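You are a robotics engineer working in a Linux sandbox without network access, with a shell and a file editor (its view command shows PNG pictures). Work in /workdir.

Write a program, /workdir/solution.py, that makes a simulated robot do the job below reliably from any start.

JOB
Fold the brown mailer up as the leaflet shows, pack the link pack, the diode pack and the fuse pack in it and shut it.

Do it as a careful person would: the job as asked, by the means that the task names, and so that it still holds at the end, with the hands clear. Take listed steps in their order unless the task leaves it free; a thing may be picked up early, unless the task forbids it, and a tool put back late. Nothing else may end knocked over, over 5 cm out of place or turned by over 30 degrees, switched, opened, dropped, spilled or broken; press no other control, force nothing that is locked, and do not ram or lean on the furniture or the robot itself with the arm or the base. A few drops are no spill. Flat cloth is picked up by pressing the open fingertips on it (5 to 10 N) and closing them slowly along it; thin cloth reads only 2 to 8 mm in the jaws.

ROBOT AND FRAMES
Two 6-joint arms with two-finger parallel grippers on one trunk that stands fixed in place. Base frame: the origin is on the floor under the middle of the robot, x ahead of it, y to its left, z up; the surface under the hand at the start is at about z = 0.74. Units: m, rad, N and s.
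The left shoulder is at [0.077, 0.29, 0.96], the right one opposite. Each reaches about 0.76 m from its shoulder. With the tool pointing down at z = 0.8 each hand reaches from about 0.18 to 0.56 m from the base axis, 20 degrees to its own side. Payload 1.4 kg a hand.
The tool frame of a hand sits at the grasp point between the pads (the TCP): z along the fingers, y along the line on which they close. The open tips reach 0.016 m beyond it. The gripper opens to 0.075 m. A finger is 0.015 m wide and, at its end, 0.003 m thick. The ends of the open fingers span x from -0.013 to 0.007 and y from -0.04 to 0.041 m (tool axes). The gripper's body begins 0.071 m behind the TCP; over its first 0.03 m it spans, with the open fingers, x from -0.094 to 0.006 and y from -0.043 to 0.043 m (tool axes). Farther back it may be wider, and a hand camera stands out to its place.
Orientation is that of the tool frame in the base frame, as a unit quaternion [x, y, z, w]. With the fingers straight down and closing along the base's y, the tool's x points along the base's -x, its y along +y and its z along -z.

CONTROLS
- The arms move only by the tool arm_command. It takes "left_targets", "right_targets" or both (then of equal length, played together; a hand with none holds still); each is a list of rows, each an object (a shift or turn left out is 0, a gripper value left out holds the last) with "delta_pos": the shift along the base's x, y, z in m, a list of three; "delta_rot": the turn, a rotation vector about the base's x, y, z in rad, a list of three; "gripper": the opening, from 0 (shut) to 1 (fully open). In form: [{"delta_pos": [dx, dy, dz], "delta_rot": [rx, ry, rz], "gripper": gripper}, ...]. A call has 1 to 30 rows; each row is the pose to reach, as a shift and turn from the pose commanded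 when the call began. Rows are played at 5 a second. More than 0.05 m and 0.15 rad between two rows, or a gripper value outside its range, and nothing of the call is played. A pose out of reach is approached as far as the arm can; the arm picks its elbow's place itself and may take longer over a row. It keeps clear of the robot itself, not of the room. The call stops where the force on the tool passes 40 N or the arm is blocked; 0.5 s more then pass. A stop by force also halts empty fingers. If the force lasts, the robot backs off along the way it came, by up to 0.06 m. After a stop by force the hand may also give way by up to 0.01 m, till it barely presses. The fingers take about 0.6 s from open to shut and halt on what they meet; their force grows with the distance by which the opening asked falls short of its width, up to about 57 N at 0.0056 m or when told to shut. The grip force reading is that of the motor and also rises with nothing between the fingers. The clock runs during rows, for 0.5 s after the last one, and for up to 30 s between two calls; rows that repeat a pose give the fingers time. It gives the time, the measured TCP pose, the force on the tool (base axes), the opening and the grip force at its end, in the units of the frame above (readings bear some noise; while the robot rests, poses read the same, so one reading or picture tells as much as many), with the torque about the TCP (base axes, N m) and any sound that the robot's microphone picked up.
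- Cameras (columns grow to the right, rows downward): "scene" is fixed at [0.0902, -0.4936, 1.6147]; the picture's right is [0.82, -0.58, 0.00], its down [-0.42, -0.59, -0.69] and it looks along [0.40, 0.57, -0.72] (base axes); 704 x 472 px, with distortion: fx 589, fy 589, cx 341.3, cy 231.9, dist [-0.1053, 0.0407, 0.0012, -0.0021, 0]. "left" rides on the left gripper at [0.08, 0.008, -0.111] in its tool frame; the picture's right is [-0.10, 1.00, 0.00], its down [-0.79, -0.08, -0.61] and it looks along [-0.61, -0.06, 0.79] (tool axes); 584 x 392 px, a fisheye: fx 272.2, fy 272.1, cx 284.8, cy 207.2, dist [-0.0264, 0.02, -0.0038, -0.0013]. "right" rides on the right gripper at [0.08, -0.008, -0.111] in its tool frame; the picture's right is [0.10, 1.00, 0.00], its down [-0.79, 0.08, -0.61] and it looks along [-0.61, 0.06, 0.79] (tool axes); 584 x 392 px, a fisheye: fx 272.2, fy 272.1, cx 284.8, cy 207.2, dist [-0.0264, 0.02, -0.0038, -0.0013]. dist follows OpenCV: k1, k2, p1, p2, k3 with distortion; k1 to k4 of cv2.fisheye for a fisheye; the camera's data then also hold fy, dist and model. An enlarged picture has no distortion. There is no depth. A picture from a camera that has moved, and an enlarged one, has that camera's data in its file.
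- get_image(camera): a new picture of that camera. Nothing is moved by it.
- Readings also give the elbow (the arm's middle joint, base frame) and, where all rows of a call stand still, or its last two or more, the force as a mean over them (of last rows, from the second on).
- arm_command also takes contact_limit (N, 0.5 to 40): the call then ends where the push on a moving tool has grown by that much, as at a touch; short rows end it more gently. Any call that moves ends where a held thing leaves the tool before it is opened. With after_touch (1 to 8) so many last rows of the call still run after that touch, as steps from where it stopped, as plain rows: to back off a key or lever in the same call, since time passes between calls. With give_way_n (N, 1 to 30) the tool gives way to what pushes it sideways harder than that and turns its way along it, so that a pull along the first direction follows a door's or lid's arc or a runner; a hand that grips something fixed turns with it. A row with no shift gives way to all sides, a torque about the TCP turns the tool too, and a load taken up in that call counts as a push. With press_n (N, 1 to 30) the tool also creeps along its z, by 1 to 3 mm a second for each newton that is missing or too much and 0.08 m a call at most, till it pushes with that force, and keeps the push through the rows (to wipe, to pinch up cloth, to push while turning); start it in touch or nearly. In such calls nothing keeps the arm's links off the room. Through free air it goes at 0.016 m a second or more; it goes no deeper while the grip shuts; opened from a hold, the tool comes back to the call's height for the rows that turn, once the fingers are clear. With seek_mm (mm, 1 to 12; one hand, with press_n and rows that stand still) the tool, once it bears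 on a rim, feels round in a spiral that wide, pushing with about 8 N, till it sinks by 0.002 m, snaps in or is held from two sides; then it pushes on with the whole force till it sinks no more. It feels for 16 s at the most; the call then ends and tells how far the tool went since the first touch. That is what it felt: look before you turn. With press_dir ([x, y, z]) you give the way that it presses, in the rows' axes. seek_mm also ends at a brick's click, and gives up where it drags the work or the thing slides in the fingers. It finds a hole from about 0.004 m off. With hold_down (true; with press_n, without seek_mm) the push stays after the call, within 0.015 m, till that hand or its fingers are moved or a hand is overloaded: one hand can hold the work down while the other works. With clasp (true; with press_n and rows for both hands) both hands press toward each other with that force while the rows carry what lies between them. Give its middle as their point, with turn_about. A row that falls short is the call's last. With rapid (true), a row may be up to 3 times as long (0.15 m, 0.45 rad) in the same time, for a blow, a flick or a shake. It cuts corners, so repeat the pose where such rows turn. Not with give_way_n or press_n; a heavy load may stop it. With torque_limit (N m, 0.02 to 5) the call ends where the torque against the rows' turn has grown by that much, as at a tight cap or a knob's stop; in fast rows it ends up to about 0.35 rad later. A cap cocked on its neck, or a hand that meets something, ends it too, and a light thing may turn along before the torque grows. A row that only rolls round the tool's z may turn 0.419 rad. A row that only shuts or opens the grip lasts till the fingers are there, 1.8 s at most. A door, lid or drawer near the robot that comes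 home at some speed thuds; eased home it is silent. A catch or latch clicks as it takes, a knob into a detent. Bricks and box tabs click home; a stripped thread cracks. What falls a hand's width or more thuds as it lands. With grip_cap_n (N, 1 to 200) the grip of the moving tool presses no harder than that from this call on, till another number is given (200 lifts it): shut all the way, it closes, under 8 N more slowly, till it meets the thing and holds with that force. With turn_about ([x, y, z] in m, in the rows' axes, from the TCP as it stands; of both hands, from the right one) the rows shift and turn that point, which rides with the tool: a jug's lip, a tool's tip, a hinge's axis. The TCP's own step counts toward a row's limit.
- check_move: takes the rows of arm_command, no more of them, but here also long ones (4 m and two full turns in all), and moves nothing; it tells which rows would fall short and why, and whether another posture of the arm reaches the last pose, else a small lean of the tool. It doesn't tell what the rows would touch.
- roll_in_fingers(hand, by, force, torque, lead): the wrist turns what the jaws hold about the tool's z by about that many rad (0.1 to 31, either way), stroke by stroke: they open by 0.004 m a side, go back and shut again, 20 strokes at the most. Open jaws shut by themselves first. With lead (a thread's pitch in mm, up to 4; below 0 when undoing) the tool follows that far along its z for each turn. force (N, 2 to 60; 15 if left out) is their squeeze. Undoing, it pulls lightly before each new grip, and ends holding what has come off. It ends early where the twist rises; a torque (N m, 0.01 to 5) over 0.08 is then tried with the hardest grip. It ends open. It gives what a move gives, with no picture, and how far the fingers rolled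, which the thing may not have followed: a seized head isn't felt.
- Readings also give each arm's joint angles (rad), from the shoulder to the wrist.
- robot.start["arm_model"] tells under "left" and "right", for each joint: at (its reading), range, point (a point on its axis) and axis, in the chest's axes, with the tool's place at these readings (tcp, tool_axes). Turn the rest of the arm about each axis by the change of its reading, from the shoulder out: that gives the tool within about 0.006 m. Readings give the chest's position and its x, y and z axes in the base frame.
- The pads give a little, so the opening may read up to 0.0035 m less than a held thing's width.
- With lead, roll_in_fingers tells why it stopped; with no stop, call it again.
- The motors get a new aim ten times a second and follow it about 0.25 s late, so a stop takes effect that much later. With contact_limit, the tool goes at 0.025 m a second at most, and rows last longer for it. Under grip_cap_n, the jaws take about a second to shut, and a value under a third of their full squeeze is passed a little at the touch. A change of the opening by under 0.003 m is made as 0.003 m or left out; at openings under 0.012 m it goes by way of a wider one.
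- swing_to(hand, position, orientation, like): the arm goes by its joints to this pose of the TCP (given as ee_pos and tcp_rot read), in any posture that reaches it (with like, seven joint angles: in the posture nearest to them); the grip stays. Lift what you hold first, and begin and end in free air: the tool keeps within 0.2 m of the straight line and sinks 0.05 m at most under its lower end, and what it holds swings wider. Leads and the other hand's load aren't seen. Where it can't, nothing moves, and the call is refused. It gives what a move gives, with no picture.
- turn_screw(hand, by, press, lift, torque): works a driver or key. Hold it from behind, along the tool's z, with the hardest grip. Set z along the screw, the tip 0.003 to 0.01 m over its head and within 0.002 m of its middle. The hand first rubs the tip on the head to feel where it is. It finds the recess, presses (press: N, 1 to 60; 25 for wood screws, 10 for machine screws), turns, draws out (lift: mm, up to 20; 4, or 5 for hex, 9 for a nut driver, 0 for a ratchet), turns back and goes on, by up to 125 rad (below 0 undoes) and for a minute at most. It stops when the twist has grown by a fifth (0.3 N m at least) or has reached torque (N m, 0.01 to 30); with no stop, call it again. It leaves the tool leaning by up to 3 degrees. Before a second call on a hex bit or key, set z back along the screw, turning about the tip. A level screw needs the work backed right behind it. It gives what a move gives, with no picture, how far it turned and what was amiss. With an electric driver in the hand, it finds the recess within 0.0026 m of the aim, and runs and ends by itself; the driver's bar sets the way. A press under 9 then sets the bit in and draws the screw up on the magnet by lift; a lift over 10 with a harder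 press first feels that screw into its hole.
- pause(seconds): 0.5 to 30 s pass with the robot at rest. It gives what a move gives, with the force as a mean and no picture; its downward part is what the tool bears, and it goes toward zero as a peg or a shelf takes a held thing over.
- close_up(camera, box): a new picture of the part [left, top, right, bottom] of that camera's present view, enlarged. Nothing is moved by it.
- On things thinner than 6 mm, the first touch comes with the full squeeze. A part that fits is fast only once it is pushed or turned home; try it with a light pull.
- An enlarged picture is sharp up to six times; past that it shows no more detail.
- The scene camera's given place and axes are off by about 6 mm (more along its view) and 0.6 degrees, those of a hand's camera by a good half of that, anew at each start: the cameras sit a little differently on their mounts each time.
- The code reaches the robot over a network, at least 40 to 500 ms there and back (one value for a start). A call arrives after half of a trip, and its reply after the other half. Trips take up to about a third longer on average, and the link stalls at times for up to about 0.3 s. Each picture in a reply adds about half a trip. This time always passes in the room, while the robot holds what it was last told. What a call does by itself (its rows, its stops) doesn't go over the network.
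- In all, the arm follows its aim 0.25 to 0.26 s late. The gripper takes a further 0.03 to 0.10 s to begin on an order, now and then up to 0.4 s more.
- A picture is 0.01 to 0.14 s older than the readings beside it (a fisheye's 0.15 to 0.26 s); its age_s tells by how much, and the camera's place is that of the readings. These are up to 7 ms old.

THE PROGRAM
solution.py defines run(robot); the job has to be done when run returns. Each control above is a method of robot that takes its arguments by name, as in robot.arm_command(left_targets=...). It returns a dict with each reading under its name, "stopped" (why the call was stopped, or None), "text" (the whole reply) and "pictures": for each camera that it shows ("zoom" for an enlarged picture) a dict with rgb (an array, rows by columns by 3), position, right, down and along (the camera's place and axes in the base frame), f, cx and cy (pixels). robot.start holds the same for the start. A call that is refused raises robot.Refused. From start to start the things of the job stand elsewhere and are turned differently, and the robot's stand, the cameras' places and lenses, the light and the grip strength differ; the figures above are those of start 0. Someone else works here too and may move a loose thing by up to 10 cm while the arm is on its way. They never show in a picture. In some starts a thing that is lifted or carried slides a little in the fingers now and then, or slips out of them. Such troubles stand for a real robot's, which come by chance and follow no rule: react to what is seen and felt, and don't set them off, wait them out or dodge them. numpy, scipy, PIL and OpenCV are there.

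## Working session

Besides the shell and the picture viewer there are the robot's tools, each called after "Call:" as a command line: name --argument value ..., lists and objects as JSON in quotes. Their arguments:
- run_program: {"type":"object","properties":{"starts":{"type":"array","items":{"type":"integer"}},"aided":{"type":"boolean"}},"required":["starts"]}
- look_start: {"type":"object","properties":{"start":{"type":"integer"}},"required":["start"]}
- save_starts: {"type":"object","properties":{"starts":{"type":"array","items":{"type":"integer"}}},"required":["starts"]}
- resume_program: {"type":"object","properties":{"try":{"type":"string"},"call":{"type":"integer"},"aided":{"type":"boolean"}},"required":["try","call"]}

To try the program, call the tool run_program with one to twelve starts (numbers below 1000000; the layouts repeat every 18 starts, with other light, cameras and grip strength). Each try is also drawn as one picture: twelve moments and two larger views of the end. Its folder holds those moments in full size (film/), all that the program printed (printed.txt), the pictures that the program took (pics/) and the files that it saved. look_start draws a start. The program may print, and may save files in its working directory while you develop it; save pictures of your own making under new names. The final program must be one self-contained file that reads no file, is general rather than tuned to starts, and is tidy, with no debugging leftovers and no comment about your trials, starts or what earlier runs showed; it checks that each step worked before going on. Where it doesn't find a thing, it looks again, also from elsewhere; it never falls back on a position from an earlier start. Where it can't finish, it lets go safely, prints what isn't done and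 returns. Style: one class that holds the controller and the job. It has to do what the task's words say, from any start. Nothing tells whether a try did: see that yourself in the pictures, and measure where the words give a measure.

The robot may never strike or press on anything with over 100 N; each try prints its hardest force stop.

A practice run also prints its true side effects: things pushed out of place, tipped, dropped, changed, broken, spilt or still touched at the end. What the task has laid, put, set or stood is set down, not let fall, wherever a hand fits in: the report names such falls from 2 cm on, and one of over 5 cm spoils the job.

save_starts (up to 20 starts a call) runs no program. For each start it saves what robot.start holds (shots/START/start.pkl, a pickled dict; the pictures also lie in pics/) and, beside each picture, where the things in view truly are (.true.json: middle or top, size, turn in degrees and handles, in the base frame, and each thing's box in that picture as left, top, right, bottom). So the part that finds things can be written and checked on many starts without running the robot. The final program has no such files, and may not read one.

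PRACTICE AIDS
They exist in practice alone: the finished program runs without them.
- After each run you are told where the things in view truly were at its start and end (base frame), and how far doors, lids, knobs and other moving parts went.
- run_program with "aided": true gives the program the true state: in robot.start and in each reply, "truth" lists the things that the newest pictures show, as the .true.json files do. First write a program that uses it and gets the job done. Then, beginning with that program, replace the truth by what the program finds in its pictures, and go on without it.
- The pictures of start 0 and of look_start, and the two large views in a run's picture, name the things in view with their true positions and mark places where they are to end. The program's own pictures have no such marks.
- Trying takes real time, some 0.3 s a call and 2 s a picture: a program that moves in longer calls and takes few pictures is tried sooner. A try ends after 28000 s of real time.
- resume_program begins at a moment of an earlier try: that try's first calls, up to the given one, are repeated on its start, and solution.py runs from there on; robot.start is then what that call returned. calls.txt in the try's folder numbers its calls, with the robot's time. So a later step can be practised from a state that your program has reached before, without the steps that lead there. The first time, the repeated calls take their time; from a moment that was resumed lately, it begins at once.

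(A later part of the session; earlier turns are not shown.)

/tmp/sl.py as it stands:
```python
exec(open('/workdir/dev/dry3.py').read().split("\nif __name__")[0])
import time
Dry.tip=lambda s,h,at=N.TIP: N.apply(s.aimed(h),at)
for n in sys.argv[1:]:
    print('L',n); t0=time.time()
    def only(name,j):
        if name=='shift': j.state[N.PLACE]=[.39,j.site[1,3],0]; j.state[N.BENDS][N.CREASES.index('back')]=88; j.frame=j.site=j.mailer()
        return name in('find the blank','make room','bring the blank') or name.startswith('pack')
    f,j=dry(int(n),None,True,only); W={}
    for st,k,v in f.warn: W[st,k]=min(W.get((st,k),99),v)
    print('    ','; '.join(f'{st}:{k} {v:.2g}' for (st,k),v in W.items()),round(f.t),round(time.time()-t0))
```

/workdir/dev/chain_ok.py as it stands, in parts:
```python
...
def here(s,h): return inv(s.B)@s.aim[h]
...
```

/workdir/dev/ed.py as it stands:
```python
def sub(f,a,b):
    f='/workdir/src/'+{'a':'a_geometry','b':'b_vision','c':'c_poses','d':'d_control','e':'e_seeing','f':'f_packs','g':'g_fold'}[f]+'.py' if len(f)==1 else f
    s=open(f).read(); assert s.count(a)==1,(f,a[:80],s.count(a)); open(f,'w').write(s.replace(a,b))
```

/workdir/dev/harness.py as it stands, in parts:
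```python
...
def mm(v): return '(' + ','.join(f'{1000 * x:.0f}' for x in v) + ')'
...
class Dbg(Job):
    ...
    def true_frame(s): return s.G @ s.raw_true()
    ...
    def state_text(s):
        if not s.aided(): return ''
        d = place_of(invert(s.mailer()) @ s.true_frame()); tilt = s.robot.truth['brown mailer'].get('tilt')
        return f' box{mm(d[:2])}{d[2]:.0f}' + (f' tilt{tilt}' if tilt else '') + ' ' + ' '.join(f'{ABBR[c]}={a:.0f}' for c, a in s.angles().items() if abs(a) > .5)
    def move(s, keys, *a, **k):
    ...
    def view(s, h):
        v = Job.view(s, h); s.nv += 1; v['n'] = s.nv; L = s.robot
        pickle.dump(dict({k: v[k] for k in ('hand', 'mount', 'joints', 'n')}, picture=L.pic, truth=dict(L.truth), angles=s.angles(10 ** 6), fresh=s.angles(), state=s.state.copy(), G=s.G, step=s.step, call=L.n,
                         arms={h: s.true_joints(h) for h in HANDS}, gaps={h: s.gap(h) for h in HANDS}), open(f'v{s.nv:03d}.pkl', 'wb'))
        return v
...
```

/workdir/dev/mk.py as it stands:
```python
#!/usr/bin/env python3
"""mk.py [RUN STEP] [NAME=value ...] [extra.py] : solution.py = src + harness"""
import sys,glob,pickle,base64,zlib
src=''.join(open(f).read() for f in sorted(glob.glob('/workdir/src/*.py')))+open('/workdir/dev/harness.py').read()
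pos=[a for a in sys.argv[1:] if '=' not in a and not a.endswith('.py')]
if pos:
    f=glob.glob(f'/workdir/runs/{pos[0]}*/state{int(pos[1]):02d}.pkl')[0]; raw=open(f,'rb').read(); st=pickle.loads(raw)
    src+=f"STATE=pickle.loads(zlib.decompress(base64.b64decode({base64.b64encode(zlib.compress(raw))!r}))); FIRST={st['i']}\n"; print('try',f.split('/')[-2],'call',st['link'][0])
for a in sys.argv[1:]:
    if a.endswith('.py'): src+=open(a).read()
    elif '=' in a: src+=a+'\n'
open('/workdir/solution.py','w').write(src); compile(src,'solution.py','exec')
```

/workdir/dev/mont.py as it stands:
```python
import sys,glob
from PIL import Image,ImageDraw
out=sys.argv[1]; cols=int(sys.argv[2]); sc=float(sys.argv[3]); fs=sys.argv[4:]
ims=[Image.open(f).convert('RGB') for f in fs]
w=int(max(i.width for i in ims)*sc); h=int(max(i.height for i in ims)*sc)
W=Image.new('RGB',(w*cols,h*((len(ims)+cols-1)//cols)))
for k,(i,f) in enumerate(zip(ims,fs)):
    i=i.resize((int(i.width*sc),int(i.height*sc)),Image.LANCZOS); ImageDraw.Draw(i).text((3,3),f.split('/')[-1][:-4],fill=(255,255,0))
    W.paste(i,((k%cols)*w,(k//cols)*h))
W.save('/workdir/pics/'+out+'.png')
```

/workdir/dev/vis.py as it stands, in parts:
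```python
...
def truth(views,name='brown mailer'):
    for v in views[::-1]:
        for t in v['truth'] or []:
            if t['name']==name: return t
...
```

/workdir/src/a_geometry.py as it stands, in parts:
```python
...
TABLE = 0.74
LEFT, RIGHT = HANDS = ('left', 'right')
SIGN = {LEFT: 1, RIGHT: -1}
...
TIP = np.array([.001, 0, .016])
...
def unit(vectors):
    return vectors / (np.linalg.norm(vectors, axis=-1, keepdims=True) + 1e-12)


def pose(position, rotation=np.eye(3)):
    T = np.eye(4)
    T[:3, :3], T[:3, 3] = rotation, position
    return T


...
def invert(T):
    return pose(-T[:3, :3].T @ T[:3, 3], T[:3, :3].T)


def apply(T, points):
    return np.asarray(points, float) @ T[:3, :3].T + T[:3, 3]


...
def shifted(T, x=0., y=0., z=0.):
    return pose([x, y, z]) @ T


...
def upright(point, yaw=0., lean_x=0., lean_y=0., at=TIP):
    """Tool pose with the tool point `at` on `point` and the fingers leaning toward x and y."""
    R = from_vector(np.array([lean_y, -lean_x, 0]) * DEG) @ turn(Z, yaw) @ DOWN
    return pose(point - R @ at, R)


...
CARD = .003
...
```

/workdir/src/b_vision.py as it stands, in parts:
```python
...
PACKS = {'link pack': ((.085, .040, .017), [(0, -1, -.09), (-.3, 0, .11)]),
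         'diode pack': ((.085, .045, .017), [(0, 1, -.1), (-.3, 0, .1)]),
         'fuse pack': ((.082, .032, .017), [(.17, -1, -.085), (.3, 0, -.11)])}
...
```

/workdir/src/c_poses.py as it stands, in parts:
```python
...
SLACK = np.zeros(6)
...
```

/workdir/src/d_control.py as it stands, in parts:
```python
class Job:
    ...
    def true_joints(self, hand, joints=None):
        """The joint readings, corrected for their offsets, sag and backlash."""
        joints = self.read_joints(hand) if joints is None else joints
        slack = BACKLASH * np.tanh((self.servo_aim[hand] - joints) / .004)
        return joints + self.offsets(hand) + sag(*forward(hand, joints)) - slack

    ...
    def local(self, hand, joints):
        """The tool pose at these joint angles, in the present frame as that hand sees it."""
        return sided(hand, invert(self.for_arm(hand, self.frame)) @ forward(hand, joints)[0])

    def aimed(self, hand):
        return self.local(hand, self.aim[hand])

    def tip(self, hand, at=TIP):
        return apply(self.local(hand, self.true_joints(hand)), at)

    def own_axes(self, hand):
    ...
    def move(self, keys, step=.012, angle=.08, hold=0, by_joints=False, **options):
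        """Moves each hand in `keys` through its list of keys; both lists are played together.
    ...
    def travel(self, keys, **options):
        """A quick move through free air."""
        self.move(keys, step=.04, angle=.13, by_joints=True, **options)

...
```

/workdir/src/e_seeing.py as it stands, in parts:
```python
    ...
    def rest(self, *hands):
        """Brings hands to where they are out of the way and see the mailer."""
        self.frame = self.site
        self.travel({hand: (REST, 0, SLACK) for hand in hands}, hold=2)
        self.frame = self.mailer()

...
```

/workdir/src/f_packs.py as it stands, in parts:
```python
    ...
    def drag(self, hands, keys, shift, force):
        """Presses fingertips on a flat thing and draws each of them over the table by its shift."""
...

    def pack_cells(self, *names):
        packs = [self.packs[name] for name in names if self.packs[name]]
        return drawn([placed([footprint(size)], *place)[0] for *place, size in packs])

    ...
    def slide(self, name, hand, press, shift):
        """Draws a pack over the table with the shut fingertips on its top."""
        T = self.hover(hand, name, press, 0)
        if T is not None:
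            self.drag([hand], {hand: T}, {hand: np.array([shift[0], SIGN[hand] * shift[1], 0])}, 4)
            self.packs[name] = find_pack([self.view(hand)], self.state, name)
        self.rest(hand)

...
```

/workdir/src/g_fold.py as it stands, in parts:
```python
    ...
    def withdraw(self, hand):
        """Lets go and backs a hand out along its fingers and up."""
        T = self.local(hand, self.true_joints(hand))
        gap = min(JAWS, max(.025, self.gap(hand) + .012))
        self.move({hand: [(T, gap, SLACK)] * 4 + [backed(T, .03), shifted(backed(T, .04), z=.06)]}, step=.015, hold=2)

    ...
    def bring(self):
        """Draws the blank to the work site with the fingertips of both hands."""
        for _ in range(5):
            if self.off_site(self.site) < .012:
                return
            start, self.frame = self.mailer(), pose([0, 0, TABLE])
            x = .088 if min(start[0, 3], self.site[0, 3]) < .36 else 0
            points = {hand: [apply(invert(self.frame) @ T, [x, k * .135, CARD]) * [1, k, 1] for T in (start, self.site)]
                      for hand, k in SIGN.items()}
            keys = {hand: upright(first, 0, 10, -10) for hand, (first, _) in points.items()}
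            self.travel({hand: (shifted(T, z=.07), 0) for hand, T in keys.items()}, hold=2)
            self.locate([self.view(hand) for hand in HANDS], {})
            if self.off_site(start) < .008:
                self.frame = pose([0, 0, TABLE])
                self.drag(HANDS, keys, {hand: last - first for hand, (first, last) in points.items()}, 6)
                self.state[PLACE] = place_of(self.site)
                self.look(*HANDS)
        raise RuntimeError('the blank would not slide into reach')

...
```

```bash
cd /workdir; cat runs/059*/log.txt | cut -c1-230
```

```text
== 0 find the blank call 0 t 0
  1 t2 survey L(-84,161,168)e(1,1,8)g0.0f[2,-3,3] R(-83,158,167)e(2,-2,7)g0.0f[2,-2,2]
  4 t5 survey L(-7,177,85)e(-2,2,-5)g0.0f[0,-1,2] R(-6,178,88)e(-1,3,-2)g0.0f[0,-1,2]
  7 t8 survey L(35,174,69)e(0,-1,-1)g0.0f[-7,0,0] R(35,175,69)e(-0,0,-1)g0.0f[-8,4,-1]
  10 t12 survey L(-34,77,100)e(1,2,-0)g0.0f[1,0,3] R(-34,75,100)e(1,0,0)g0.0f[1,0,3]
  13 t17 survey L(47,165,91)e(2,-0,1)g0.0f[6,0,0] R(46,165,92)e(1,0,2)g0.0f[7,-2,0]
  16 t20 survey L(36,134,85)e(1,-1,5)g0.0f[4,0,-2] R(35,134,82)e(-0,-1,2)g0.0f[6,-3,-2]
  19 t24 survey L(-44,149,133)e(1,-1,3)g0.0f[-1,-2,-4] R(-45,150,133)e(0,0,3)g0.0f[-2,0,-4]
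  survey [ 0.346  0.039 14.243] {'link pack': [0.276, -0.219, -30.0], 'diode pack': [0.605, -0.238, 0.0], 'fuse pack': [0.447, 0.302, -42.0]}
== 1 make room call 21 t 24
  site [0.375 0.055 0.   ]
  slide fuse pack [  0.447   0.302 -42.   ] left [0.024 0.016]
  22 t31 hover L(445,300,84)e(-2,-1,-3)g0.0f[1,0,2] box(-0,0)0 
  pack fuse pack [  0.45    0.302 -42.   ] true (array([0.448, 0.303, 0.748]), -44.0, 0, '(164,231,8)')
  24 t34 drag L(442,302,7)e(-8,-0,-10)g0.0f[0,-1,3] box(-0,0)0 
  25 t37 drag L(474,316,77)e(0,-2,-0)g0.0f[-1,-1,-3] box(-0,0)0 
  27 t40 rest L(-49,209,148)e(1,-1,8)g0.0f[3,2,2] box(-0,0)0 
  pack fuse pack [  0.529   0.329 -30.   ] true (array([0.531, 0.327, 0.748]), -31.0, 0, '(250,234,8)')
== 2 bring the blank call 27 t 40
  28 t42 bring L(395,188,70)e(-3,-3,-3)g0.0f[-5,2,0] R(466,69,70)e(1,-2,-3)g0.0f[-9,3,0] box(-0,0)0 
  LOC v17 [ 0.347  0.039 14.269] 0.1s off(-1,0)-0.0 
  31 t44 drag L(393,190,2)e(-5,-2,-1)g0.0f[-1,1,10] R(460,71,3)e(-4,1,-0)g0.0f[1,1,9] box(-1,0)-0 
  32 t49 drag L(463,185,63)e(0,-5,-0)g0.0f[-1,-1,-4] R(464,79,63)e(1,-1,-0)g0.0f[0,0,-3] box(21,3)-9 
  33 t51 rest L(-47,214,149)e(3,4,9)g0.0f[4,0,2] R(-49,211,149)e(1,1,9)g0.0f[4,-1,1] box(-9,-8)5 
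  LOC v19 [0.366 0.048 4.546] 0.1s off(-1,-0)0.7 
  36 t54 bring L(355,183,70)e(-1,0,-3)g0.0f[-4,2,0] R(374,87,71)e(-4,0,-2)g0.0f[-6,2,0] box(-1,-0)1 
  LOC v21 [0.367 0.047 4.678] 0.1s off(-1,0)0.6 
  39 t56 drag L(351,185,2)e(-4,3,-1)g0.0f[1,2,11] R(373,87,4)e(-4,0,1)g0.0f[0,1,10] box(-1,0)1 
  40 t60 drag L(377,185,65)e(2,-5,2)g0.0f[-1,-1,-3] R(378,80,64)e(3,-0,1)g0.0f[0,0,-4] box(1,1)-0 
  41 t62 rest L(-47,205,148)e(3,-5,8)g0.0f[3,-1,2] R(-50,208,144)e(0,-2,4)g0.0f[3,-3,1] box(-7,-7)4 
  LOC v23 [0.368 0.048 3.717] 0.1s off(-1,-0)0.5 
  44 t64 bring L(357,185,72)e(-3,2,-1)g0.0f[-5,3,1] R(375,86,70)e(-2,0,-3)g0.0f[-6,2,0] box(-1,-0)1 
  LOC v25 [0.369 0.049 4.061] 0.1s off(-1,-0)0.2 
  47 t67 drag L(353,186,1)e(-7,2,-2)g0.0f[-3,2,12] R(373,89,3)e(-4,3,0)g0.0f[1,0,10] box(-1,-0)0 
  48 t71 drag L(377,184,66)e(2,-6,3)g0.0f[0,-1,-4] R(377,80,64)e(2,0,1)g0.0f[1,1,-4] box(-0,1)0 
  49 t73 rest L(-48,204,145)e(2,-6,5)g0.0f[3,-2,0] R(-48,211,147)e(2,1,7)g0.0f[3,-3,2] box(-6,-6)4 
  LOC v27 [0.369 0.049 3.542] 0.1s off(-1,1)0.7 
  52 t75 bring L(362,185,72)e(1,2,-1)g0.0f[-5,2,0] R(377,88,73)e(-0,2,0)g0.0f[-6,3,0] box(-1,1)1 
  LOC v29 [0.37  0.049 3.815] 0.1s off(-1,0)0.4 
  55 t78 drag L(356,187,2)e(-5,4,-1)g0.0f[-1,1,11] R(374,88,3)e(-4,2,0)g0.0f[-1,1,11] box(-1,0)0 
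  56 t81 drag L(376,185,66)e(1,-5,3)g0.0f[0,0,-3] R(378,81,64)e(3,1,1)g0.0f[0,0,-4] box(-1,0)0 
  57 t83 rest L(-49,206,147)e(1,-4,7)g0.0f[3,-2,2] R(-46,212,143)e(4,2,3)g0.0f[4,-4,1] box(-6,-6)4 
  LOC v31 [0.369 0.049 3.404] 0.1s off(-1,1)0.8 
  60 t86 bring L(358,185,71)e(-3,1,-2)g0.0f[-4,2,0] R(378,90,69)e(0,4,-4)g0.0f[-5,2,0] box(-1,1)1 
  LOC v33 [0.37  0.049 3.67 ] 0.1s off(-1,0)0.6 
  63 t88 drag L(357,186,2)e(-4,2,-1)g0.0f[-2,1,11] R(374,88,3)e(-3,2,0)g0.0f[-1,1,11] box(-1,0)1 
  64 t92 drag L(376,185,64)e(1,-5,1)g0.0f[0,-2,-3] R(380,82,64)e(5,2,1)g0.0f[0,1,-3] box(-1,0)-0 
  65 t94 rest L(-47,208,146)e(3,-2,6)g0.0f[2,-1,2] R(-47,210,144)e(3,-0,4)g0.0f[3,-2,1] box(-6,-6)3 
  LOC v35 [0.369 0.049 3.408] 0.1s off(-1,-0)-0.2 
END bring the blank 67 93.7  box(-1,-0)-0 
```

```bash
cd /workdir; sed -n 24,42p dev/chain.py | cut -c1-260; grep -n -i "drag\|bring" dev/*.py | cut -c1-140 | head; grep -l "drag\|bring" runs/0[0-5]*/printed.txt | head; grep -h "drag\|bring" runs/04*/printed.txt runs/03*/printed.txt runs/02*/printed.txt runs/01*/printed.txt| cut -c1-250 | head -20
```

```text
    if real(s) and any(now(s,n)<v for n,v in lim.items()): print('CHECK FAILED',lim); raise SystemExit
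def drag(s,x,y):
    X=inv(s.B)@pose([x,y,.74]); H={h:hand([0,k*.135,.003],0,10,-k*10) for h,k in K.items()}
    for h in HANDS: s.jump(h,up(H[h],.08))
    s.move(**{h:[(up(H[h],.008),0),(up(H[h],.004),0),(H[h],0,[0,0,-2]),(H[h],0,[0,0,-6])] for h in HANDS},step=.015,hold=0)
    f={h:(X@H[h]-H[h])[:3,3] for h in HANDS}; f={h:2.4*f[h]/np.linalg.norm(f[h])-6*Z for h in HANDS}
    s.move(**{h:[(H[h],0,f[h]),(X@H[h],0,f[h]),(X@H[h],0,-6*Z),(X@H[h],0,0*Z),(up(X@H[h],.05),0)] for h in HANDS},step=.008); s.tell('dragged')
    if not real(s): s.truth['brown mailer'].update(centre=[x,y,.741],yaw=-90)
    fix(s)
def pinch(s,jobs,rho,gap=.01):
    J={}
    for h,(P,out,width,yaw,tx,ty) in jobs.items():
        P=np.array(P); out=np.array(out); J[h]=dict(P=P,out=out,axis=np.cross(out,Z),side=-np.sign(hand(P,yaw,tx,ty)[:3,1]@out),edge=P@out+width,o=(yaw,tx,ty))
    toe=lambda h,w:np.array([.001,J[h]['side']*(w/2+.001),.016])
    def G(h,a,w):
        j=J[h]; R=rod(j['axis'],a*D); return pose(j['P']-R@j['P'],R)@hand(j['P'],*j['o'],toe(h,w))
    def go(f,**kw): s.move(**{h:f(h) for h in J},**kw)
    s.travel(**{h:(up(G(h,4,.075),.04),1) for h in J}); go(lambda h:up(G(h,4,.075),.008),hold=0)
    go(lambda h:[(G(h,4,.075),1,[0,0,-2])]*2+[(G(h,4,.075),1,[0,0,-14])],step=.004,hold=0); s.tell('press',J)
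dev/chain.py:25:def drag(s,x,y):
dev/chain.py:30:    s.move(**{h:[(H[h],0,f[h]),(X@H[h],0,f[h]),(X@H[h],0,-6*Z),(X@H[h],0,0*Z),(up(X@H[h],.05),0)] for h in HANDS},step=.008)
dev/chain_ok.py:25:def drag(s,x,y):
dev/chain_ok.py:30:    s.move(**{h:[(H[h],0,f[h]),(X@H[h],0,f[h]),(X@H[h],0,-6*Z),(X@H[h],0,0*Z),(up(X@H[h],.05),0)] for h in HANDS},step=.0
dev/e26.py:3:    drag(s,.375,.045); s.travel(right=hand([0,-.2,.08],0,10,10)); s.held=('liw','riw','low','row','lwt','rwt')
dev/steps.py:29:def drag(s,x,y):
dev/steps.py:34:    s.move(**{h:[(H[h],0,f[h]),(X@H[h],0,f[h]),(X@H[h],0,-6*Z)] for h in HANDS},step=.006); s.tell('dragged')
runs/022_start0/printed.txt
runs/039_start0/printed.txt
runs/059_start3/printed.txt
#4 dragged l tip=[-54.3 131.6 54.5] e=[1.7 1.5 1.5] F=[0. 0. 0.] w=0.0,43.9 r tip=[-27.6 -138.7 54. ] e=[0.1 -0.3 1. ] F=[-0.2 -0.1 0.6] w=0.0,40.6 box=[-28 -2],4,t0
#4 dragged l tip=[-53.9 129.4 2.9] e=[1.6 4.2 -0.1] F=[0.1 -0.5 -3.3] w=0.0,43.5 r tip=[-28.5 -146. 3.7] e=[-1.2 -2.6 0.7] F=[-0.1 0.7 -3. ] w=0.0,40.1 box=[-28 -6],4,t0
```

```bash
cd /workdir; cat > /tmp/x1.py <<'E'
def MAIN(j):
    j.frame=pose([0,0,TABLE]); j.view(LEFT)
    def pt(h,x=0): return apply(invert(j.frame)@j.true_frame(),[x,SIGN[h]*.135,CARD])*[1,SIGN[h],1]
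    d=1
    for lx,ly,g,F in ((0,0,0,6),(10,0,0,6),(10,-10,0,6),(10,0,.025,6),(25,0,0,6),(10,0,0,14),(10,-10,0,2),(-10,0,0,6),(10,8,0,6)):
        P={h:pt(h) for h in HANDS}; K={h:upright(P[h],0,lx,ly) for h in HANDS}
        j.travel({h:(shifted(T,z=.03),g) for h,T in K.items()})
        j.move({h:[(shifted(T,z=.008),g),shifted(T,z=.004),(T,g,-2*Z),(T,g,-F*Z)] for h,T in K.items()},step=.015)
        A={h:j.tip(h) for h in HANDS}; pull=np.array([.4*F*d,0,-F])
        j.move({h:[(T,g,pull),shifted(T,.025*d)] for h,T in K.items()},step=.008)
        print(lx,ly,g,F,d,[(mm(j.tip(h)-A[h]),mm(pt(h)-P[h])) for h in HANDS])
        j.move({h:[(j.local(h,j.true_joints(h)),g,SLACK),shifted(T,.025*d,z=.03)] for h,T in K.items()},step=.015); d=-d
    j.rest(*HANDS); j.frame=pose([0,0,TABLE]); d=-1
    for name,lx,yaw,F in (('diode pack',20,0,4),('diode pack',35,0,4),('diode pack',45,-80,4),('diode pack',35,0,2)):
        h=RIGHT; pp=lambda:apply(invert(j.frame)@j.G,j.robot.truth[name]['centre'])*[1,-1,1]
        j.travel({h:(shifted(upright(pp(),yaw,lx),z=.07),0)},hold=2); j.view(h)
        P=pp(); T=upright(P+[0,0,.0085],yaw,lx)
        j.move({h:[(shifted(T,z=.008),0),shifted(T,z=.004),(T,0,-2*Z),(T,0,-F*Z)]},step=.015); A=j.tip(h)
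        j.move({h:[(T,0,[.4*F*d,0,-F]),shifted(T,.03*d)]},step=.008)
        print(name,lx,yaw,F,mm(A-P),mm(j.tip(h)-A),mm(pp()-P))
        j.move({h:[(j.local(h,j.true_joints(h)),0,SLACK),shifted(T,.03*d,z=.05)]},step=.015); d=-d
E
dev/mk.py 059 2 /tmp/x1.py; python3 dev/mont.py m1 2 1 $(ls runs/059*/pics/*left.png | sed -n '8,9p')
```

```text
try 059_start3 call 27
```

Call:
resume_program --try "059_start3" --call 27 --aided true

```text
start 3: the program ran to its end; ended at 67 s after 19 calls; force stops 0; side effects: none; picture: runs/060_start3/film.png
truly, at the start (base frame, m): brown mailer middle [0.341, 0.039, 0.741], turned -76.0 degrees; link pack middle [0.271, -0.219, 0.748], turned 149.0 degrees; brown mailer inside top [0.345, 0.04, 0.743], turned -76.0 degrees; diode pack middle [0.598, -0.239, 0.748], turned 1.0 degrees; fuse pack middle [0.443, 0.302, 0.748], turned -44.0 degrees; brown mailer right inner wall middle [0.392, -0.162, 0.741], turned to 0.0 degrees (shut 90.0, open 0.0); brown mailer right wall top middle [0.383, -0.128, 0.741], turned to 0.0 degrees (shut 90.0, open 0.0); brown mailer right outer wall middle [0.374, -0.093, 0.741], turned to -0.0 degrees (shut 90.0, open 0.0); brown mailer right front ear middle [0.287, -0.104, 0.741], turned to -0.0 degrees (shut 90.0, open 0.0); brown mailer left outer wall middle [0.308, 0.17, 0.741], turned to -0.0 degrees (shut 90.0, open 0.0); four-stud strip middle [0.33, -0.3, 0.745], turned -3.0 degrees; brown mailer right back ear middle [0.457, -0.061, 0.741], turned to 0.0 degrees (shut 90.0, open 0.0); brown mailer left front ear middle [0.225, 0.138, 0.741], turned to -0.0 degrees (shut 90.0, open 0.0); brown mailer left wall top middle [0.299, 0.205, 0.741], turned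 to 0.0 degrees (shut 90.0, open 0.0); brown mailer left back ear middle [0.395, 0.181, 0.741], turned to 0.0 degrees (shut 90.0, open 0.0); brown mailer left inner wall middle [0.29, 0.239, 0.741], turned to 0.0 degrees (shut 90.0, open 0.0)
truly, at the end (base frame, m): brown mailer middle [0.333, 0.042, 0.741], turned -76.0 degrees; link pack middle [0.271, -0.219, 0.748], turned 149.0 degrees; brown mailer inside top [0.337, 0.043, 0.743], turned -76.0 degrees; diode pack middle [0.598, -0.239, 0.748], turned 1.0 degrees; fuse pack middle [0.526, 0.326, 0.748], turned -31.0 degrees; brown mailer right outer wall middle [0.367, -0.09, 0.741], turned to -0.0 degrees (shut 90.0, open 0.0); brown mailer right wall top middle [0.376, -0.125, 0.742], turned to 0.2 degrees (shut 90.0, open 0.0); brown mailer left outer wall middle [0.299, 0.173, 0.742], turned to 0.0 degrees (shut 90.0, open 0.0); brown mailer left wall top middle [0.29, 0.208, 0.742], turned to 0.3 degrees (shut 90.0, open 0.0); brown mailer right inner wall middle [0.385, -0.159, 0.742], turned to -0.0 degrees (shut 90.0, open 0.0); brown mailer right front ear middle [0.279, -0.101, 0.742], turned to 0.0 degrees (shut 90.0, open 0.0); brown mailer left inner wall middle [0.281, 0.242, 0.742], turned to -0.0 degrees (shut 90.0, open 0.0); brown mailer left front ear middle [0.217, 0.141, 0.742], turned to 0.0 degrees (shut 90.0, open 0.0); brown mailer right back ear middle [0.449, -0.058, 0.742], turned to 0.0 degrees (shut 90.0, open 0.0); brown mailer left back ear middle [0.387, 0.185, 0.742], turned to 0.0 degrees (shut 90.0, open 0.0); brown mailer front wall middle [0.247, 0.019, 0.742], turned to 0.0 degrees (shut 90.0, open 0.0)
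truly, parts that move: brown mailer right inner wall turns from 90 (shut) to 0 (open) degrees: 0 at the start, 0 to 0 on the way, -0 at the end; brown mailer right wall top turns from 90 (shut) to 0 (open) degrees: 0 at the start, 0 to 0.2 on the way, 0.2 at the end; brown mailer right outer wall turns from 90 (shut) to 0 (open) degrees: -0 at the start, -0 to -0 on the way, -0 at the end; brown mailer right front ear turns from 90 (shut) to 0 (open) degrees: -0 at the start, -0 to -0 on the way, 0 at the end; brown mailer left outer wall turns from 90 (shut) to 0 (open) degrees: -0 at the start, -0 to -0 on the way, 0 at the end; brown mailer right back ear turns from 90 (shut) to 0 (open) degrees: 0 at the start, 0 to 0 on the way, 0 at the end; brown mailer left front ear turns from 90 (shut) to 0 (open) degrees: -0 at the start, -0 to -0 on the way, 0 at the end; brown mailer left wall top turns from 90 (shut) to 0 (open) degrees: 0 at the start, 0 to 0.3 on the way, 0.3 at the end
0 0 0 6 1 [('(27,4,0)', '(18,2,0)'), ('(20,-2,0)', '(18,-2,0)')]
10 0 0 6 -1 [('(-26,1,0)', '(-17,-0,0)'), ('(-21,0,1)', '(-17,0,0)')]
10 -10 0 6 1 [('(9,1,-1)', '(8,0,0)'), ('(13,-2,-0)', '(8,-0,0)')]
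10 0 0.025 6 -1 [('(-21,1,1)', '(-17,1,0)'), ('(-20,1,0)', '(-17,-1,0)')]
d(T,z=.008),g),shifted(T,z=.004),(T,g,-2*Z),(T,g,-F*Z)] for h,T in K.items()},step=.015)
    ~~~~~~^^^^^^^^^^^^^^^^^^^^^^^^^^^^^^^^^^^^^^^^^^^^^^^^^^^^^^^^^^^^^^^^^^^^^^^^^^^^^^^^^^^^^^^^^^^^^^^^^^^^
  File "solution.py", line 1515, in move
    try: Job.move(s, keys, *a, **k); stop = ''
         ~~~~~~~~^^^^^^^^^^^^^^^^^^
  File "solution.py", line 840, in move
    self.play(rows + rows[-1:] * hold, options)
    ~~~~~~~~~^^^^^^^^^^^^^^^^^^^^^^^^^^^^^^^^^^
  File "solution.py", line 873, in play
    raise RuntimeError(stop)
RuntimeError: left hand out of reach, approached as far as the arm can

END bring the blank 46 67  box(-7,5)0
```

```bash
cd /workdir; sed -i 's/for lx,ly,g,F in ((0,0,0,6),(10,0,0,6),(10,-10,0,6),(10,0,.025,6),(25,0,0,6),(10,0,0,14),(10,-10,0,2),(-10,0,0,6),(10,8,0,6))/for lx,ly,g,F in ((5,0,0,2),(5,0,0,3),(5,0,0,12))/' /tmp/x1.py; dev/mk.py 059 2 /tmp/x1.py
```

```text
try 059_start3 call 27
```

Call:
resume_program --try "059_start3" --call 27 --aided true

```text
start 3: the program ran to its end; ended at 94 s after 34 calls; force stops 0; side effects: none; picture: runs/061_start3/film.png
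truly, at the start (base frame, m): brown mailer middle [0.341, 0.039, 0.741], turned -76.0 degrees; link pack middle [0.271, -0.219, 0.748], turned 149.0 degrees; brown mailer inside top [0.345, 0.04, 0.743], turned -76.0 degrees; diode pack middle [0.598, -0.239, 0.748], turned 1.0 degrees; fuse pack middle [0.443, 0.302, 0.748], turned -44.0 degrees; brown mailer right inner wall middle [0.392, -0.162, 0.741], turned to 0.0 degrees (shut 90.0, open 0.0); brown mailer right wall top middle [0.383, -0.128, 0.741], turned to 0.0 degrees (shut 90.0, open 0.0); brown mailer right outer wall middle [0.374, -0.093, 0.741], turned to -0.0 degrees (shut 90.0, open 0.0); brown mailer right front ear middle [0.287, -0.104, 0.741], turned to -0.0 degrees (shut 90.0, open 0.0); brown mailer left outer wall middle [0.308, 0.17, 0.741], turned to -0.0 degrees (shut 90.0, open 0.0); four-stud strip middle [0.33, -0.3, 0.745], turned -3.0 degrees; brown mailer right back ear middle [0.457, -0.061, 0.741], turned to 0.0 degrees (shut 90.0, open 0.0); brown mailer left front ear middle [0.225, 0.138, 0.741], turned to -0.0 degrees (shut 90.0, open 0.0); brown mailer left wall top middle [0.299, 0.205, 0.741], turned to 0.0 degrees (shut 90.0, open 0.0); brown mailer left back ear middle [0.395, 0.181, 0.741], turned to 0.0 degrees (shut 90.0, open 0.0); brown mailer left inner wall middle [0.29, 0.239, 0.741], turned to 0.0 degrees (shut 90.0, open 0.0)
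truly, at the end (base frame, m): brown mailer middle [0.361, 0.039, 0.741], turned -77.0 degrees; link pack middle [0.271, -0.219, 0.748], turned 149.0 degrees; brown mailer inside top [0.364, 0.04, 0.743], turned -77.0 degrees; diode pack middle [0.62, -0.231, 0.748], turned 2.0 degrees; fuse pack middle [0.526, 0.326, 0.748], turned -31.0 degrees; five-stud strip middle [0.5, -0.315, 0.745], turned 2.0 degrees; brown mailer left inner wall middle [0.313, 0.24, 0.742], turned to -0.0 degrees (shut 90.0, open 0.0); brown mailer left wall top middle [0.321, 0.206, 0.742], turned to 0.9 degrees (shut 90.0, open 0.0); brown mailer left outer wall middle [0.33, 0.171, 0.741], turned to -0.0 degrees (shut 90.0, open 0.0); brown mailer left back ear middle [0.417, 0.18, 0.742], turned to 0.1 degrees (shut 90.0, open 0.0); orange riser middle [0.49, -0.39, 0.745], turned -95.0 degrees; brown mailer left front ear middle [0.247, 0.14, 0.742], turned to 0.1 degrees (shut 90.0, open 0.0); brown mailer right lid wing middle [0.559, -0.034, 0.742], turned to 0.0 degrees (shut 90.0, open 0.0); brown mailer right inner wall middle [0.408, -0.163, 0.742], turned to 0.0 degrees (shut 90.0, open 0.0); brown mailer right back ear middle [0.474, -0.063, 0.742], turned to 0.0 degrees (shut 90.0, open 0.0); brown mailer right wall top middle [0.4, -0.129, 0.742], turned to 0.3 degrees (shut 90.0, open 0.0)
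truly, parts that move: brown mailer right inner wall turns from 90 (shut) to 0 (open) degrees: 0 at the start, 0 to 0 on the way, 0 at the end; brown mailer right wall top turns from 90 (shut) to 0 (open) degrees: 0 at the start, 0 to 0.3 on the way, 0.3 at the end; brown mailer right outer wall turns from 90 (shut) to 0 (open) degrees: -0 at the start, -0 to -0 on the way, -0 at the end; brown mailer right front ear turns from 90 (shut) to 0 (open) degrees: -0 at the start, -0 to 0.1 on the way, 0.1 at the end; brown mailer left outer wall turns from 90 (shut) to 0 (open) degrees: -0 at the start, -0 to -0 on the way, -0 at the end; brown mailer right back ear turns from 90 (shut) to 0 (open) degrees: 0 at the start, 0 to 0 on the way, 0 at the end; brown mailer left front ear turns from 90 (shut) to 0 (open) degrees: -0 at the start, -0 to 0.1 on the way, 0.1 at the end; brown mailer left wall top turns from 90 (shut) to 0 (open) degrees: 0 at the start, 0 to 0.9 on the way, 0.9 at the end
5 0 0 2 1 [('(28,2,-0)', '(17,0,0)'), ('(23,-0,0)', '(17,-0,0)')]
5 0 0 3 -1 [('(-29,4,-0)', '(-6,-0,0)'), ('(-23,3,-0)', '(-10,2,0)')]
5 0 0 12 1 [('(13,-0,-0)', '(10,1,0)'), ('(13,-1,-1)', '(10,-1,0)')]
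diode pack 20 0 4 (-3,4,9) (-26,-4,0) (-25,-4,0)
diode pack 35 0 4 (-1,2,11) (36,-3,-0) (36,-3,0)
diode pack 45 -80 4 (-2,-1,9) (-27,3,0) (-25,1,0)
diode pack 35 0 2 (-2,0,11) (35,-3,0) (36,-2,0)
END bring the blank 61 94  box(19,-5)-1 lt=1
```

View /workdir/pics/m1.png

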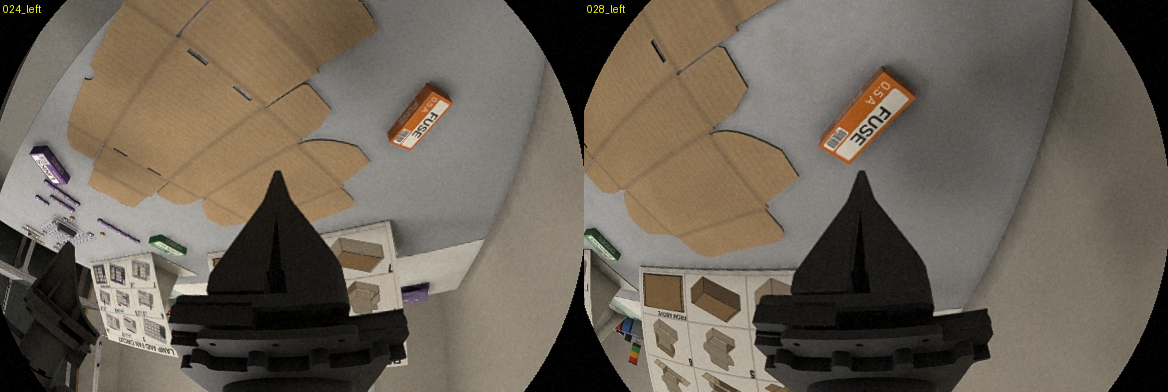

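```bash
cd /workdir; python3 - <<'E'
exec(open('/workdir/dev/ed.py').read())
s=open('src/f_packs.py').read(); a=s.index('    def drag('); b=s.index('    def pack_cells')
s=s[:a]+'''    def drag(self, keys, shifts, force, pull):
        """Presses fingertips on a flat thing and, if it is there, draws each of them over the table by its shift."""
        self.move({hand: [(shifted(T, z=.008), 0), shifted(T, z=.004), (T, 0, -2 * Z), (T, 0, -force * Z)]
                   for hand, T in keys.items()}, step=.015)
        if all(self.tip(hand)[2] > apply(T, TIP)[2] - .007 for hand, T in keys.items()):
            ends = {hand: self.tip(hand) + shifts[hand] for hand in keys}
            pushes = {hand: pull * unit(shifts[hand]) - force * Z for hand in keys}
            self.move({hand: [(T, 0, pushes[hand]), shifted(T, *shifts[hand])] for hand, T in keys.items()}, step=.008)
            self.move({hand: shifted(self.aimed(hand), *np.clip(ends[hand] - self.tip(hand), -.02, .02)[:2])
                       for hand in keys}, step=.008)
        self.move({hand: [(self.here(hand), 0, SLACK), shifted(self.here(hand), z=.06)] for hand in keys}, step=.015)

'''+s[b:]
open('src/f_packs.py','w').write(s)
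sub('f',"self.drag([hand], {hand: T}, {hand: np.array([shift[0], SIGN[hand] * shift[1], 0])}, 4)","self.drag({hand: T}, {hand: np.array([shift[0], SIGN[hand] * shift[1], 0])}, 3, 1)")
sub('g',"""                self.drag(HANDS, keys, {hand: last - first for hand, (first, last) in points.items()}, 6)
""","""                shifts = {hand: last - first + .003 * unit(last - first) for hand, (first, last) in points.items()}
                self.drag(keys, shifts, 9, 5)
""")
sub('g',"upright(first, 0, 10, -10)","upright(first, 0, 5)")
sub('g',"T = self.local(hand, self.true_joints(hand))","T = self.here(hand)")
sub('d','''    def tip(self, hand, at=TIP):
        return apply(self.local(hand, self.true_joints(hand)), at)
''','''    def here(self, hand):
        return self.local(hand, self.true_joints(hand))

    def tip(self, hand, at=TIP):
        return apply(self.here(hand), at)
''')
sub('dev/harness.py',"""        return f' box{mm(d[:2])}""","""        moved = ''; seen = s.__dict__.setdefault('packseen', {})
        for n in PACKS:
            t = s.robot.truth.get(n)
            if t and n in seen and np.linalg.norm(np.subtract(t['centre'], seen[n])) > .003: moved += f" [{n[:4]}{mm(t['centre'])}{t['yaw']:.0f},{t.get('tilt')}]"
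            if t and (n not in seen or moved): seen[n] = t['centre']
        return moved + f' box{mm(d[:2])}""")
E
python3 /tmp/sl.py 1 6 | grep -v slide; dev/mk.py
```

```text
L 1
  site [0.335 0.015]
     find the blank:wall -5 134 2
L 6
  site [0.33 0.09]
     bring the blank:ERROR the right hand cannot reach that far 0; pack the link pack:gap 2.9; pack the diode pack:limit right -0.003; pack the diode pack:gap 2; pack the fuse pack:wall -32 126 2
```

Call:
run_program --starts '[3,5,12]' --aided true

```text
start 3: the program ran to its end; ended at 235 s after 120 calls; force stops 0; side effects: mailer right dust is still touched; picture: runs/062_start3/film.png
truly, at the start (base frame, m): brown mailer middle [0.341, 0.039, 0.741], turned -76.0 degrees; link pack middle [0.271, -0.219, 0.748], turned 149.0 degrees; brown mailer inside top [0.345, 0.04, 0.743], turned -76.0 degrees; diode pack middle [0.598, -0.239, 0.748], turned 1.0 degrees; fuse pack middle [0.443, 0.302, 0.748], turned -44.0 degrees; brown mailer right inner wall middle [0.392, -0.162, 0.741], turned to 0.0 degrees (shut 90.0, open 0.0); brown mailer right wall top middle [0.383, -0.128, 0.741], turned to 0.0 degrees (shut 90.0, open 0.0); brown mailer right outer wall middle [0.374, -0.093, 0.741], turned to -0.0 degrees (shut 90.0, open 0.0); brown mailer right front ear middle [0.287, -0.104, 0.741], turned to -0.0 degrees (shut 90.0, open 0.0); brown mailer left outer wall middle [0.308, 0.17, 0.741], turned to -0.0 degrees (shut 90.0, open 0.0); four-stud strip middle [0.33, -0.3, 0.745], turned -3.0 degrees; brown mailer right back ear middle [0.457, -0.061, 0.741], turned to 0.0 degrees (shut 90.0, open 0.0); brown mailer left front ear middle [0.225, 0.138, 0.741],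 turned to -0.0 degrees (shut 90.0, open 0.0); brown mailer left wall top middle [0.299, 0.205, 0.741], turned to 0.0 degrees (shut 90.0, open 0.0); brown mailer left back ear middle [0.395, 0.181, 0.741], turned to 0.0 degrees (shut 90.0, open 0.0); brown mailer left inner wall middle [0.29, 0.239, 0.741], turned to 0.0 degrees (shut 90.0, open 0.0)
truly, at the end (base frame, m): brown mailer middle [0.326, 0.001, 0.744], turned -58.0 degrees; link pack middle [0.271, -0.219, 0.748], turned 149.0 degrees; brown mailer inside top [0.329, 0.003, 0.746], turned -58.0 degrees; diode pack middle [0.598, -0.239, 0.748], turned 1.0 degrees; fuse pack middle [0.451, 0.393, 0.748], turned -61.0 degrees; brown mailer right lid wing middle [0.438, -0.063, 0.859], turned to 39.1 degrees (shut 90.0, open 0.0); brown mailer left back ear middle [0.309, 0.133, 0.781], turned to 26.7 degrees (shut 90.0, open 0.0); brown mailer left outer wall middle [0.255, 0.117, 0.747], turned to -1.7 degrees (shut 90.0, open 0.0); brown mailer left wall top middle [0.236, 0.147, 0.747], turned to -0.1 degrees (shut 90.0, open 0.0); brown mailer left inner wall middle [0.218, 0.176, 0.758], turned to 20.4 degrees (shut 90.0, open 0.0); brown mailer right back ear middle [0.448, -0.071, 0.771], turned to 0.0 degrees (shut 90.0, open 0.0); brown mailer left lid wing middle [0.332, 0.138, 0.865], turned to -1.4 degrees (shut 90.0, open 0.0); brown mailer left front ear middle [0.206, 0.072, 0.778], turned to -12.6 degrees (shut 90.0, open 0.0); brown mailer right outer wall middle [0.398, -0.114, 0.742], turned to 2.1 degrees (shut 90.0, open 0.0); brown mailer lid middle [0.393, 0.039, 0.861], turned to 14.9 degrees (shut 90.0, open 0.0); brown mailer right wall top middle [0.416, -0.145, 0.742], turned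 to 0.4 degrees (shut 90.0, open 0.0)
truly, parts that move: brown mailer right inner wall turns from 90 (shut) to 0 (open) degrees: 0 at the start, 0 to 48.6 on the way, 19.9 at the end; brown mailer right wall top turns from 90 (shut) to 0 (open) degrees: 0 at the start, 0 to 3.7 on the way, 0.4 at the end; brown mailer right outer wall turns from 90 (shut) to 0 (open) degrees: -0 at the start, -0.2 to 2.1 on the way, 2.1 at the end; brown mailer right front ear turns from 90 (shut) to 0 (open) degrees: -0 at the start, -27.9 to -0 on the way, -12.6 at the end; brown mailer left outer wall turns from 90 (shut) to 0 (open) degrees: -0 at the start, -1.8 to 0.8 on the way, -1.7 at the end; brown mailer right back ear turns from 90 (shut) to 0 (open) degrees: 0 at the start, -0.1 to 0 on the way, 0 at the end; brown mailer left front ear turns from 90 (shut) to 0 (open) degrees: -0 at the start, -27.9 to -0 on the way, -12.6 at the end; brown mailer left wall top turns from 90 (shut) to 0 (open) degrees: 0 at the start, -0.1 to 0.2 on the way, -0.1 at the end
Stopped: left hand out of reach, approached as far as the arm can. Not done: left ears, take lid left, right ears, right side, take lid right, left ears again, left side, let go, pack the link pack, pack the diode pack, pack the fuse pack, take lid high, tuck, right wing, take front, left wing, let go front, shut
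END left ears 120 235  box(0,0)0 tilt2 lid=15 lfe=-13 lbe=27 lo=-2 li=20 lw=-1 ro=2 rw=39

start 5: the program ran to its end; ended at 206 s after 103 calls; force stops 0; side effects: none; picture: runs/062_start5/film.png
truly, at the start (base frame, m): brown mailer middle [0.335, 0.168, 0.741], turned -119.0 degrees; link pack middle [0.397, -0.195, 0.748], turned 27.0 degrees; brown mailer inside top [0.338, 0.166, 0.743], turned -119.0 degrees; diode pack middle [0.577, -0.182, 0.748], turned 30.0 degrees; fuse pack middle [0.563, 0.372, 0.748], turned 45.0 degrees; brown mailer front wall middle [0.257, 0.211, 0.741], turned to 0.0 degrees (shut 90.0, open 0.0); brown mailer back wall middle [0.413, 0.125, 0.741], turned to -0.0 degrees (shut 90.0, open 0.0); brown mailer left outer wall middle [0.401, 0.287, 0.741], turned to -0.0 degrees (shut 90.0, open 0.0); brown mailer right inner wall middle [0.234, -0.013, 0.741], turned to 0.0 degrees (shut 90.0, open 0.0); brown mailer right wall top middle [0.251, 0.018, 0.741], turned to 0.0 degrees (shut 90.0, open 0.0); brown mailer left front ear middle [0.319, 0.32, 0.741], turned to -0.0 degrees (shut 90.0, open 0.0); brown mailer left back ear middle [0.472, 0.234, 0.741], turned to 0.0 degrees (shut 90.0, open 0.0); brown mailer right outer wall middle [0.269, 0.049, 0.741], turned to -0.0 degrees (shut 90.0, open 0.0); brown mailer left wall top middle [0.419, 0.318, 0.741], turned to 0.0 degrees (shut 90.0, open 0.0); brown mailer right back ear middle [0.351, 0.016, 0.741], turned to 0.0 degrees (shut 90.0, open 0.0); brown mailer right front ear middle [0.197, 0.102, 0.741], turned to -0.0 degrees (shut 90.0, open 0.0)
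truly, at the end (base frame, m): brown mailer middle [0.329, 0.094, 0.742], turned -88.0 degrees; link pack middle [0.413, -0.209, 0.748], turned 27.0 degrees; brown mailer inside top [0.333, 0.095, 0.743], turned -88.0 degrees; diode pack middle [0.577, -0.182, 0.748], turned 30.0 degrees; fuse pack middle [0.563, 0.372, 0.748], turned 45.0 degrees; brown mailer left inner wall middle [0.322, 0.298, 0.755], turned to 24.9 degrees (shut 90.0, open 0.0); brown mailer right inner wall middle [0.336, -0.111, 0.753], turned to 20.6 degrees (shut 90.0, open 0.0); brown mailer left wall top middle [0.323, 0.266, 0.742], turned to -0.1 degrees (shut 90.0, open 0.0); brown mailer right wall top middle [0.335, -0.077, 0.742], turned to -0.1 degrees (shut 90.0, open 0.0); brown mailer left outer wall middle [0.325, 0.23, 0.742], turned to 0.1 degrees (shut 90.0, open 0.0); brown mailer right front ear middle [0.246, -0.033, 0.742], turned to 0.1 degrees (shut 90.0, open 0.0); brown mailer left front ear middle [0.237, 0.216, 0.742], turned to 0.0 degrees (shut 90.0, open 0.0); brown mailer right outer wall middle [0.334, -0.041, 0.742], turned to 0.1 degrees (shut 90.0, open 0.0); four-stud strip middle [0.28, -0.25, 0.745], turned -3.0 degrees; brown mailer left back ear middle [0.413, 0.222, 0.742], turned to 0.1 degrees (shut 90.0, open 0.0); brown mailer right back ear middle [0.421, -0.028, 0.742], turned to 0.0 degrees (shut 90.0, open 0.0)
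truly, parts that move: brown mailer front wall turns from 90 (shut) to 0 (open) degrees: 0 at the start, 0 to 0.6 on the way, 0.4 at the end; brown mailer back wall turns from 90 (shut) to 0 (open) degrees: -0 at the start, -0.1 to -0 on the way, -0 at the end; brown mailer left outer wall turns from 90 (shut) to 0 (open) degrees: -0 at the start, -0.1 to 0.2 on the way, 0.1 at the end; brown mailer right inner wall turns from 90 (shut) to 0 (open) degrees: 0 at the start, 0 to 49.3 on the way, 20.6 at the end; brown mailer right wall top turns from 90 (shut) to 0 (open) degrees: 0 at the start, -0.6 to 0.4 on the way, -0.1 at the end; brown mailer left front ear turns from 90 (shut) to 0 (open) degrees: -0 at the start, -0 to -0 on the way, 0 at the end; brown mailer left back ear turns from 90 (shut) to 0 (open) degrees: 0 at the start, -0.1 to 0.1 on the way, 0.1 at the end; brown mailer right outer wall turns from 90 (shut) to 0 (open) degrees: -0 at the start, -0.1 to 0.1 on the way, 0.1 at the end
Stopped: the front would not stay folded. Not done: lift the front, raise the front, raise the back, shift, left ears, take lid left, right ears, right side, take lid right, left ears again, left side, let go, pack the link pack, pack the diode pack, pack the fuse pack, take lid high, tuck, right wing, take front, left wing, let go front, shut
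END lift the front 103 205  box(-0,-0)0 li=25 ri=21

start 12: the program ran to its end; ended at 253 s after 131 calls; force stops 0; side effects: mailer right dust is still touched; picture: runs/062_start12/film.png
truly, at the start (base frame, m): brown mailer middle [0.374, 0.098, 0.741], turned -86.0 degrees; link pack middle [0.336, -0.191, 0.748], turned 2.0 degrees; brown mailer inside top [0.378, 0.099, 0.743], turned -86.0 degrees; diode pack middle [0.528, -0.129, 0.748], turned -128.0 degrees; fuse pack middle [0.551, 0.324, 0.748], turned -122.0 degrees; brown mailer right front ear middle [0.294, -0.032, 0.741], turned to -0.0 degrees (shut 90.0, open 0.0); brown mailer right wall top middle [0.385, -0.073, 0.741], turned to 0.0 degrees (shut 90.0, open 0.0); brown mailer right inner wall middle [0.387, -0.108, 0.741], turned to 0.0 degrees (shut 90.0, open 0.0); brown mailer right outer wall middle [0.382, -0.037, 0.741], turned to -0.0 degrees (shut 90.0, open 0.0); brown mailer left outer wall middle [0.365, 0.234, 0.741], turned to -0.0 degrees (shut 90.0, open 0.0); brown mailer left front ear middle [0.278, 0.218, 0.741], turned to -0.0 degrees (shut 90.0, open 0.0); brown mailer left wall top middle [0.363, 0.27, 0.741], turned to 0.0 degrees (shut 90.0, open 0.0); brown mailer left inner wall middle [0.36, 0.305, 0.741], turned to 0.0 degrees (shut 90.0, open 0.0); brown mailer right back ear middle [0.469, -0.021, 0.741], turned to 0.0 degrees (shut 90.0, open 0.0); four-stud strip middle [0.33, -0.25, 0.745], turned -3.0 degrees; brown mailer front wall middle [0.285, 0.093, 0.741], turned to 0.0 degrees (shut 90.0, open 0.0)
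truly, at the end (base frame, m): brown mailer middle [0.267, 0.051, 0.756], turned -91.0 degrees; link pack middle [0.283, -0.212, 0.748], turned 0.0 degrees; brown mailer inside top [0.271, 0.051, 0.756], turned -91.0 degrees; diode pack middle [0.463, -0.206, 0.748], turned -128.0 degrees; fuse pack middle [0.551, 0.324, 0.748], turned -122.0 degrees; brown mailer right lid wing middle [0.393, -0.067, 0.82], turned to 10.8 degrees (shut 90.0, open 0.0); brown mailer left lid wing middle [0.401, 0.165, 0.818], turned to -1.4 degrees (shut 90.0, open 0.0); brown mailer right back ear middle [0.348, -0.075, 0.753], turned to 0.6 degrees (shut 90.0, open 0.0); brown mailer left back ear middle [0.352, 0.175, 0.754], turned to 1.3 degrees (shut 90.0, open 0.0); brown mailer left front ear middle [0.238, 0.155, 0.802], turned to 82.1 degrees (shut 90.0, open 0.0); brown mailer left outer wall middle [0.269, 0.187, 0.757], turned to 1.5 degrees (shut 90.0, open 0.0); brown mailer lid middle [0.399, 0.049, 0.818], turned to 50.2 degrees (shut 90.0, open 0.0); brown mailer left wall top middle [0.27, 0.223, 0.758], turned to -0.1 degrees (shut 90.0, open 0.0); brown mailer back wall middle [0.352, 0.05, 0.754], turned to 36.4 degrees (shut 90.0, open 0.0); brown mailer tuck flap middle [0.425, 0.048, 0.898], turned to 0.1 degrees (shut 90.0, open 0.0); brown mailer right outer wall middle [0.265, -0.085, 0.756], turned to 0.8 degrees (shut 90.0, open 0.0)
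truly, parts that move: brown mailer right front ear turns from 90 (shut) to 0 (open) degrees: -0 at the start, -27.3 to -0 on the way, -11.9 at the end; brown mailer right wall top turns from 90 (shut) to 0 (open) degrees: 0 at the start, -0.7 to 1.7 on the way, 1.2 at the end; brown mailer right inner wall turns from 90 (shut) to 0 (open) degrees: 0 at the start, 0 to 49.3 on the way, 22.1 at the end; brown mailer right outer wall turns from 90 (shut) to 0 (open) degrees: -0 at the start, -0.1 to 2.5 on the way, 0.8 at the end; brown mailer left outer wall turns from 90 (shut) to 0 (open) degrees: -0 at the start, -0.1 to 1.5 on the way, 1.5 at the end; brown mailer left front ear turns from 90 (shut) to 0 (open) degrees: -0 at the start, -27.3 to 142 on the way, 82.1 at the end; brown mailer left wall top turns from 90 (shut) to 0 (open) degrees: 0 at the start, -0.1 to 0.4 on the way, -0.1 at the end; brown mailer left inner wall turns from 90 (shut) to 0 (open) degrees: 0 at the start, -0.2 to 49.8 on the way, 21.5 at the end
Stopped: the grip missed the card. Not done: take lid left, right ears, right side, take lid right, left ears again, left side, let go, pack the link pack, pack the diode pack, pack the fuse pack, take lid high, tuck, right wing, take front, left wing, let go front, shut
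END take lid left 131 252  box(-0,-0)0 tilt15 back=36 lid=50 lfe=82 lbe=1 lo=2 lw=-1 rbe=1 ro=1 rw=11
```

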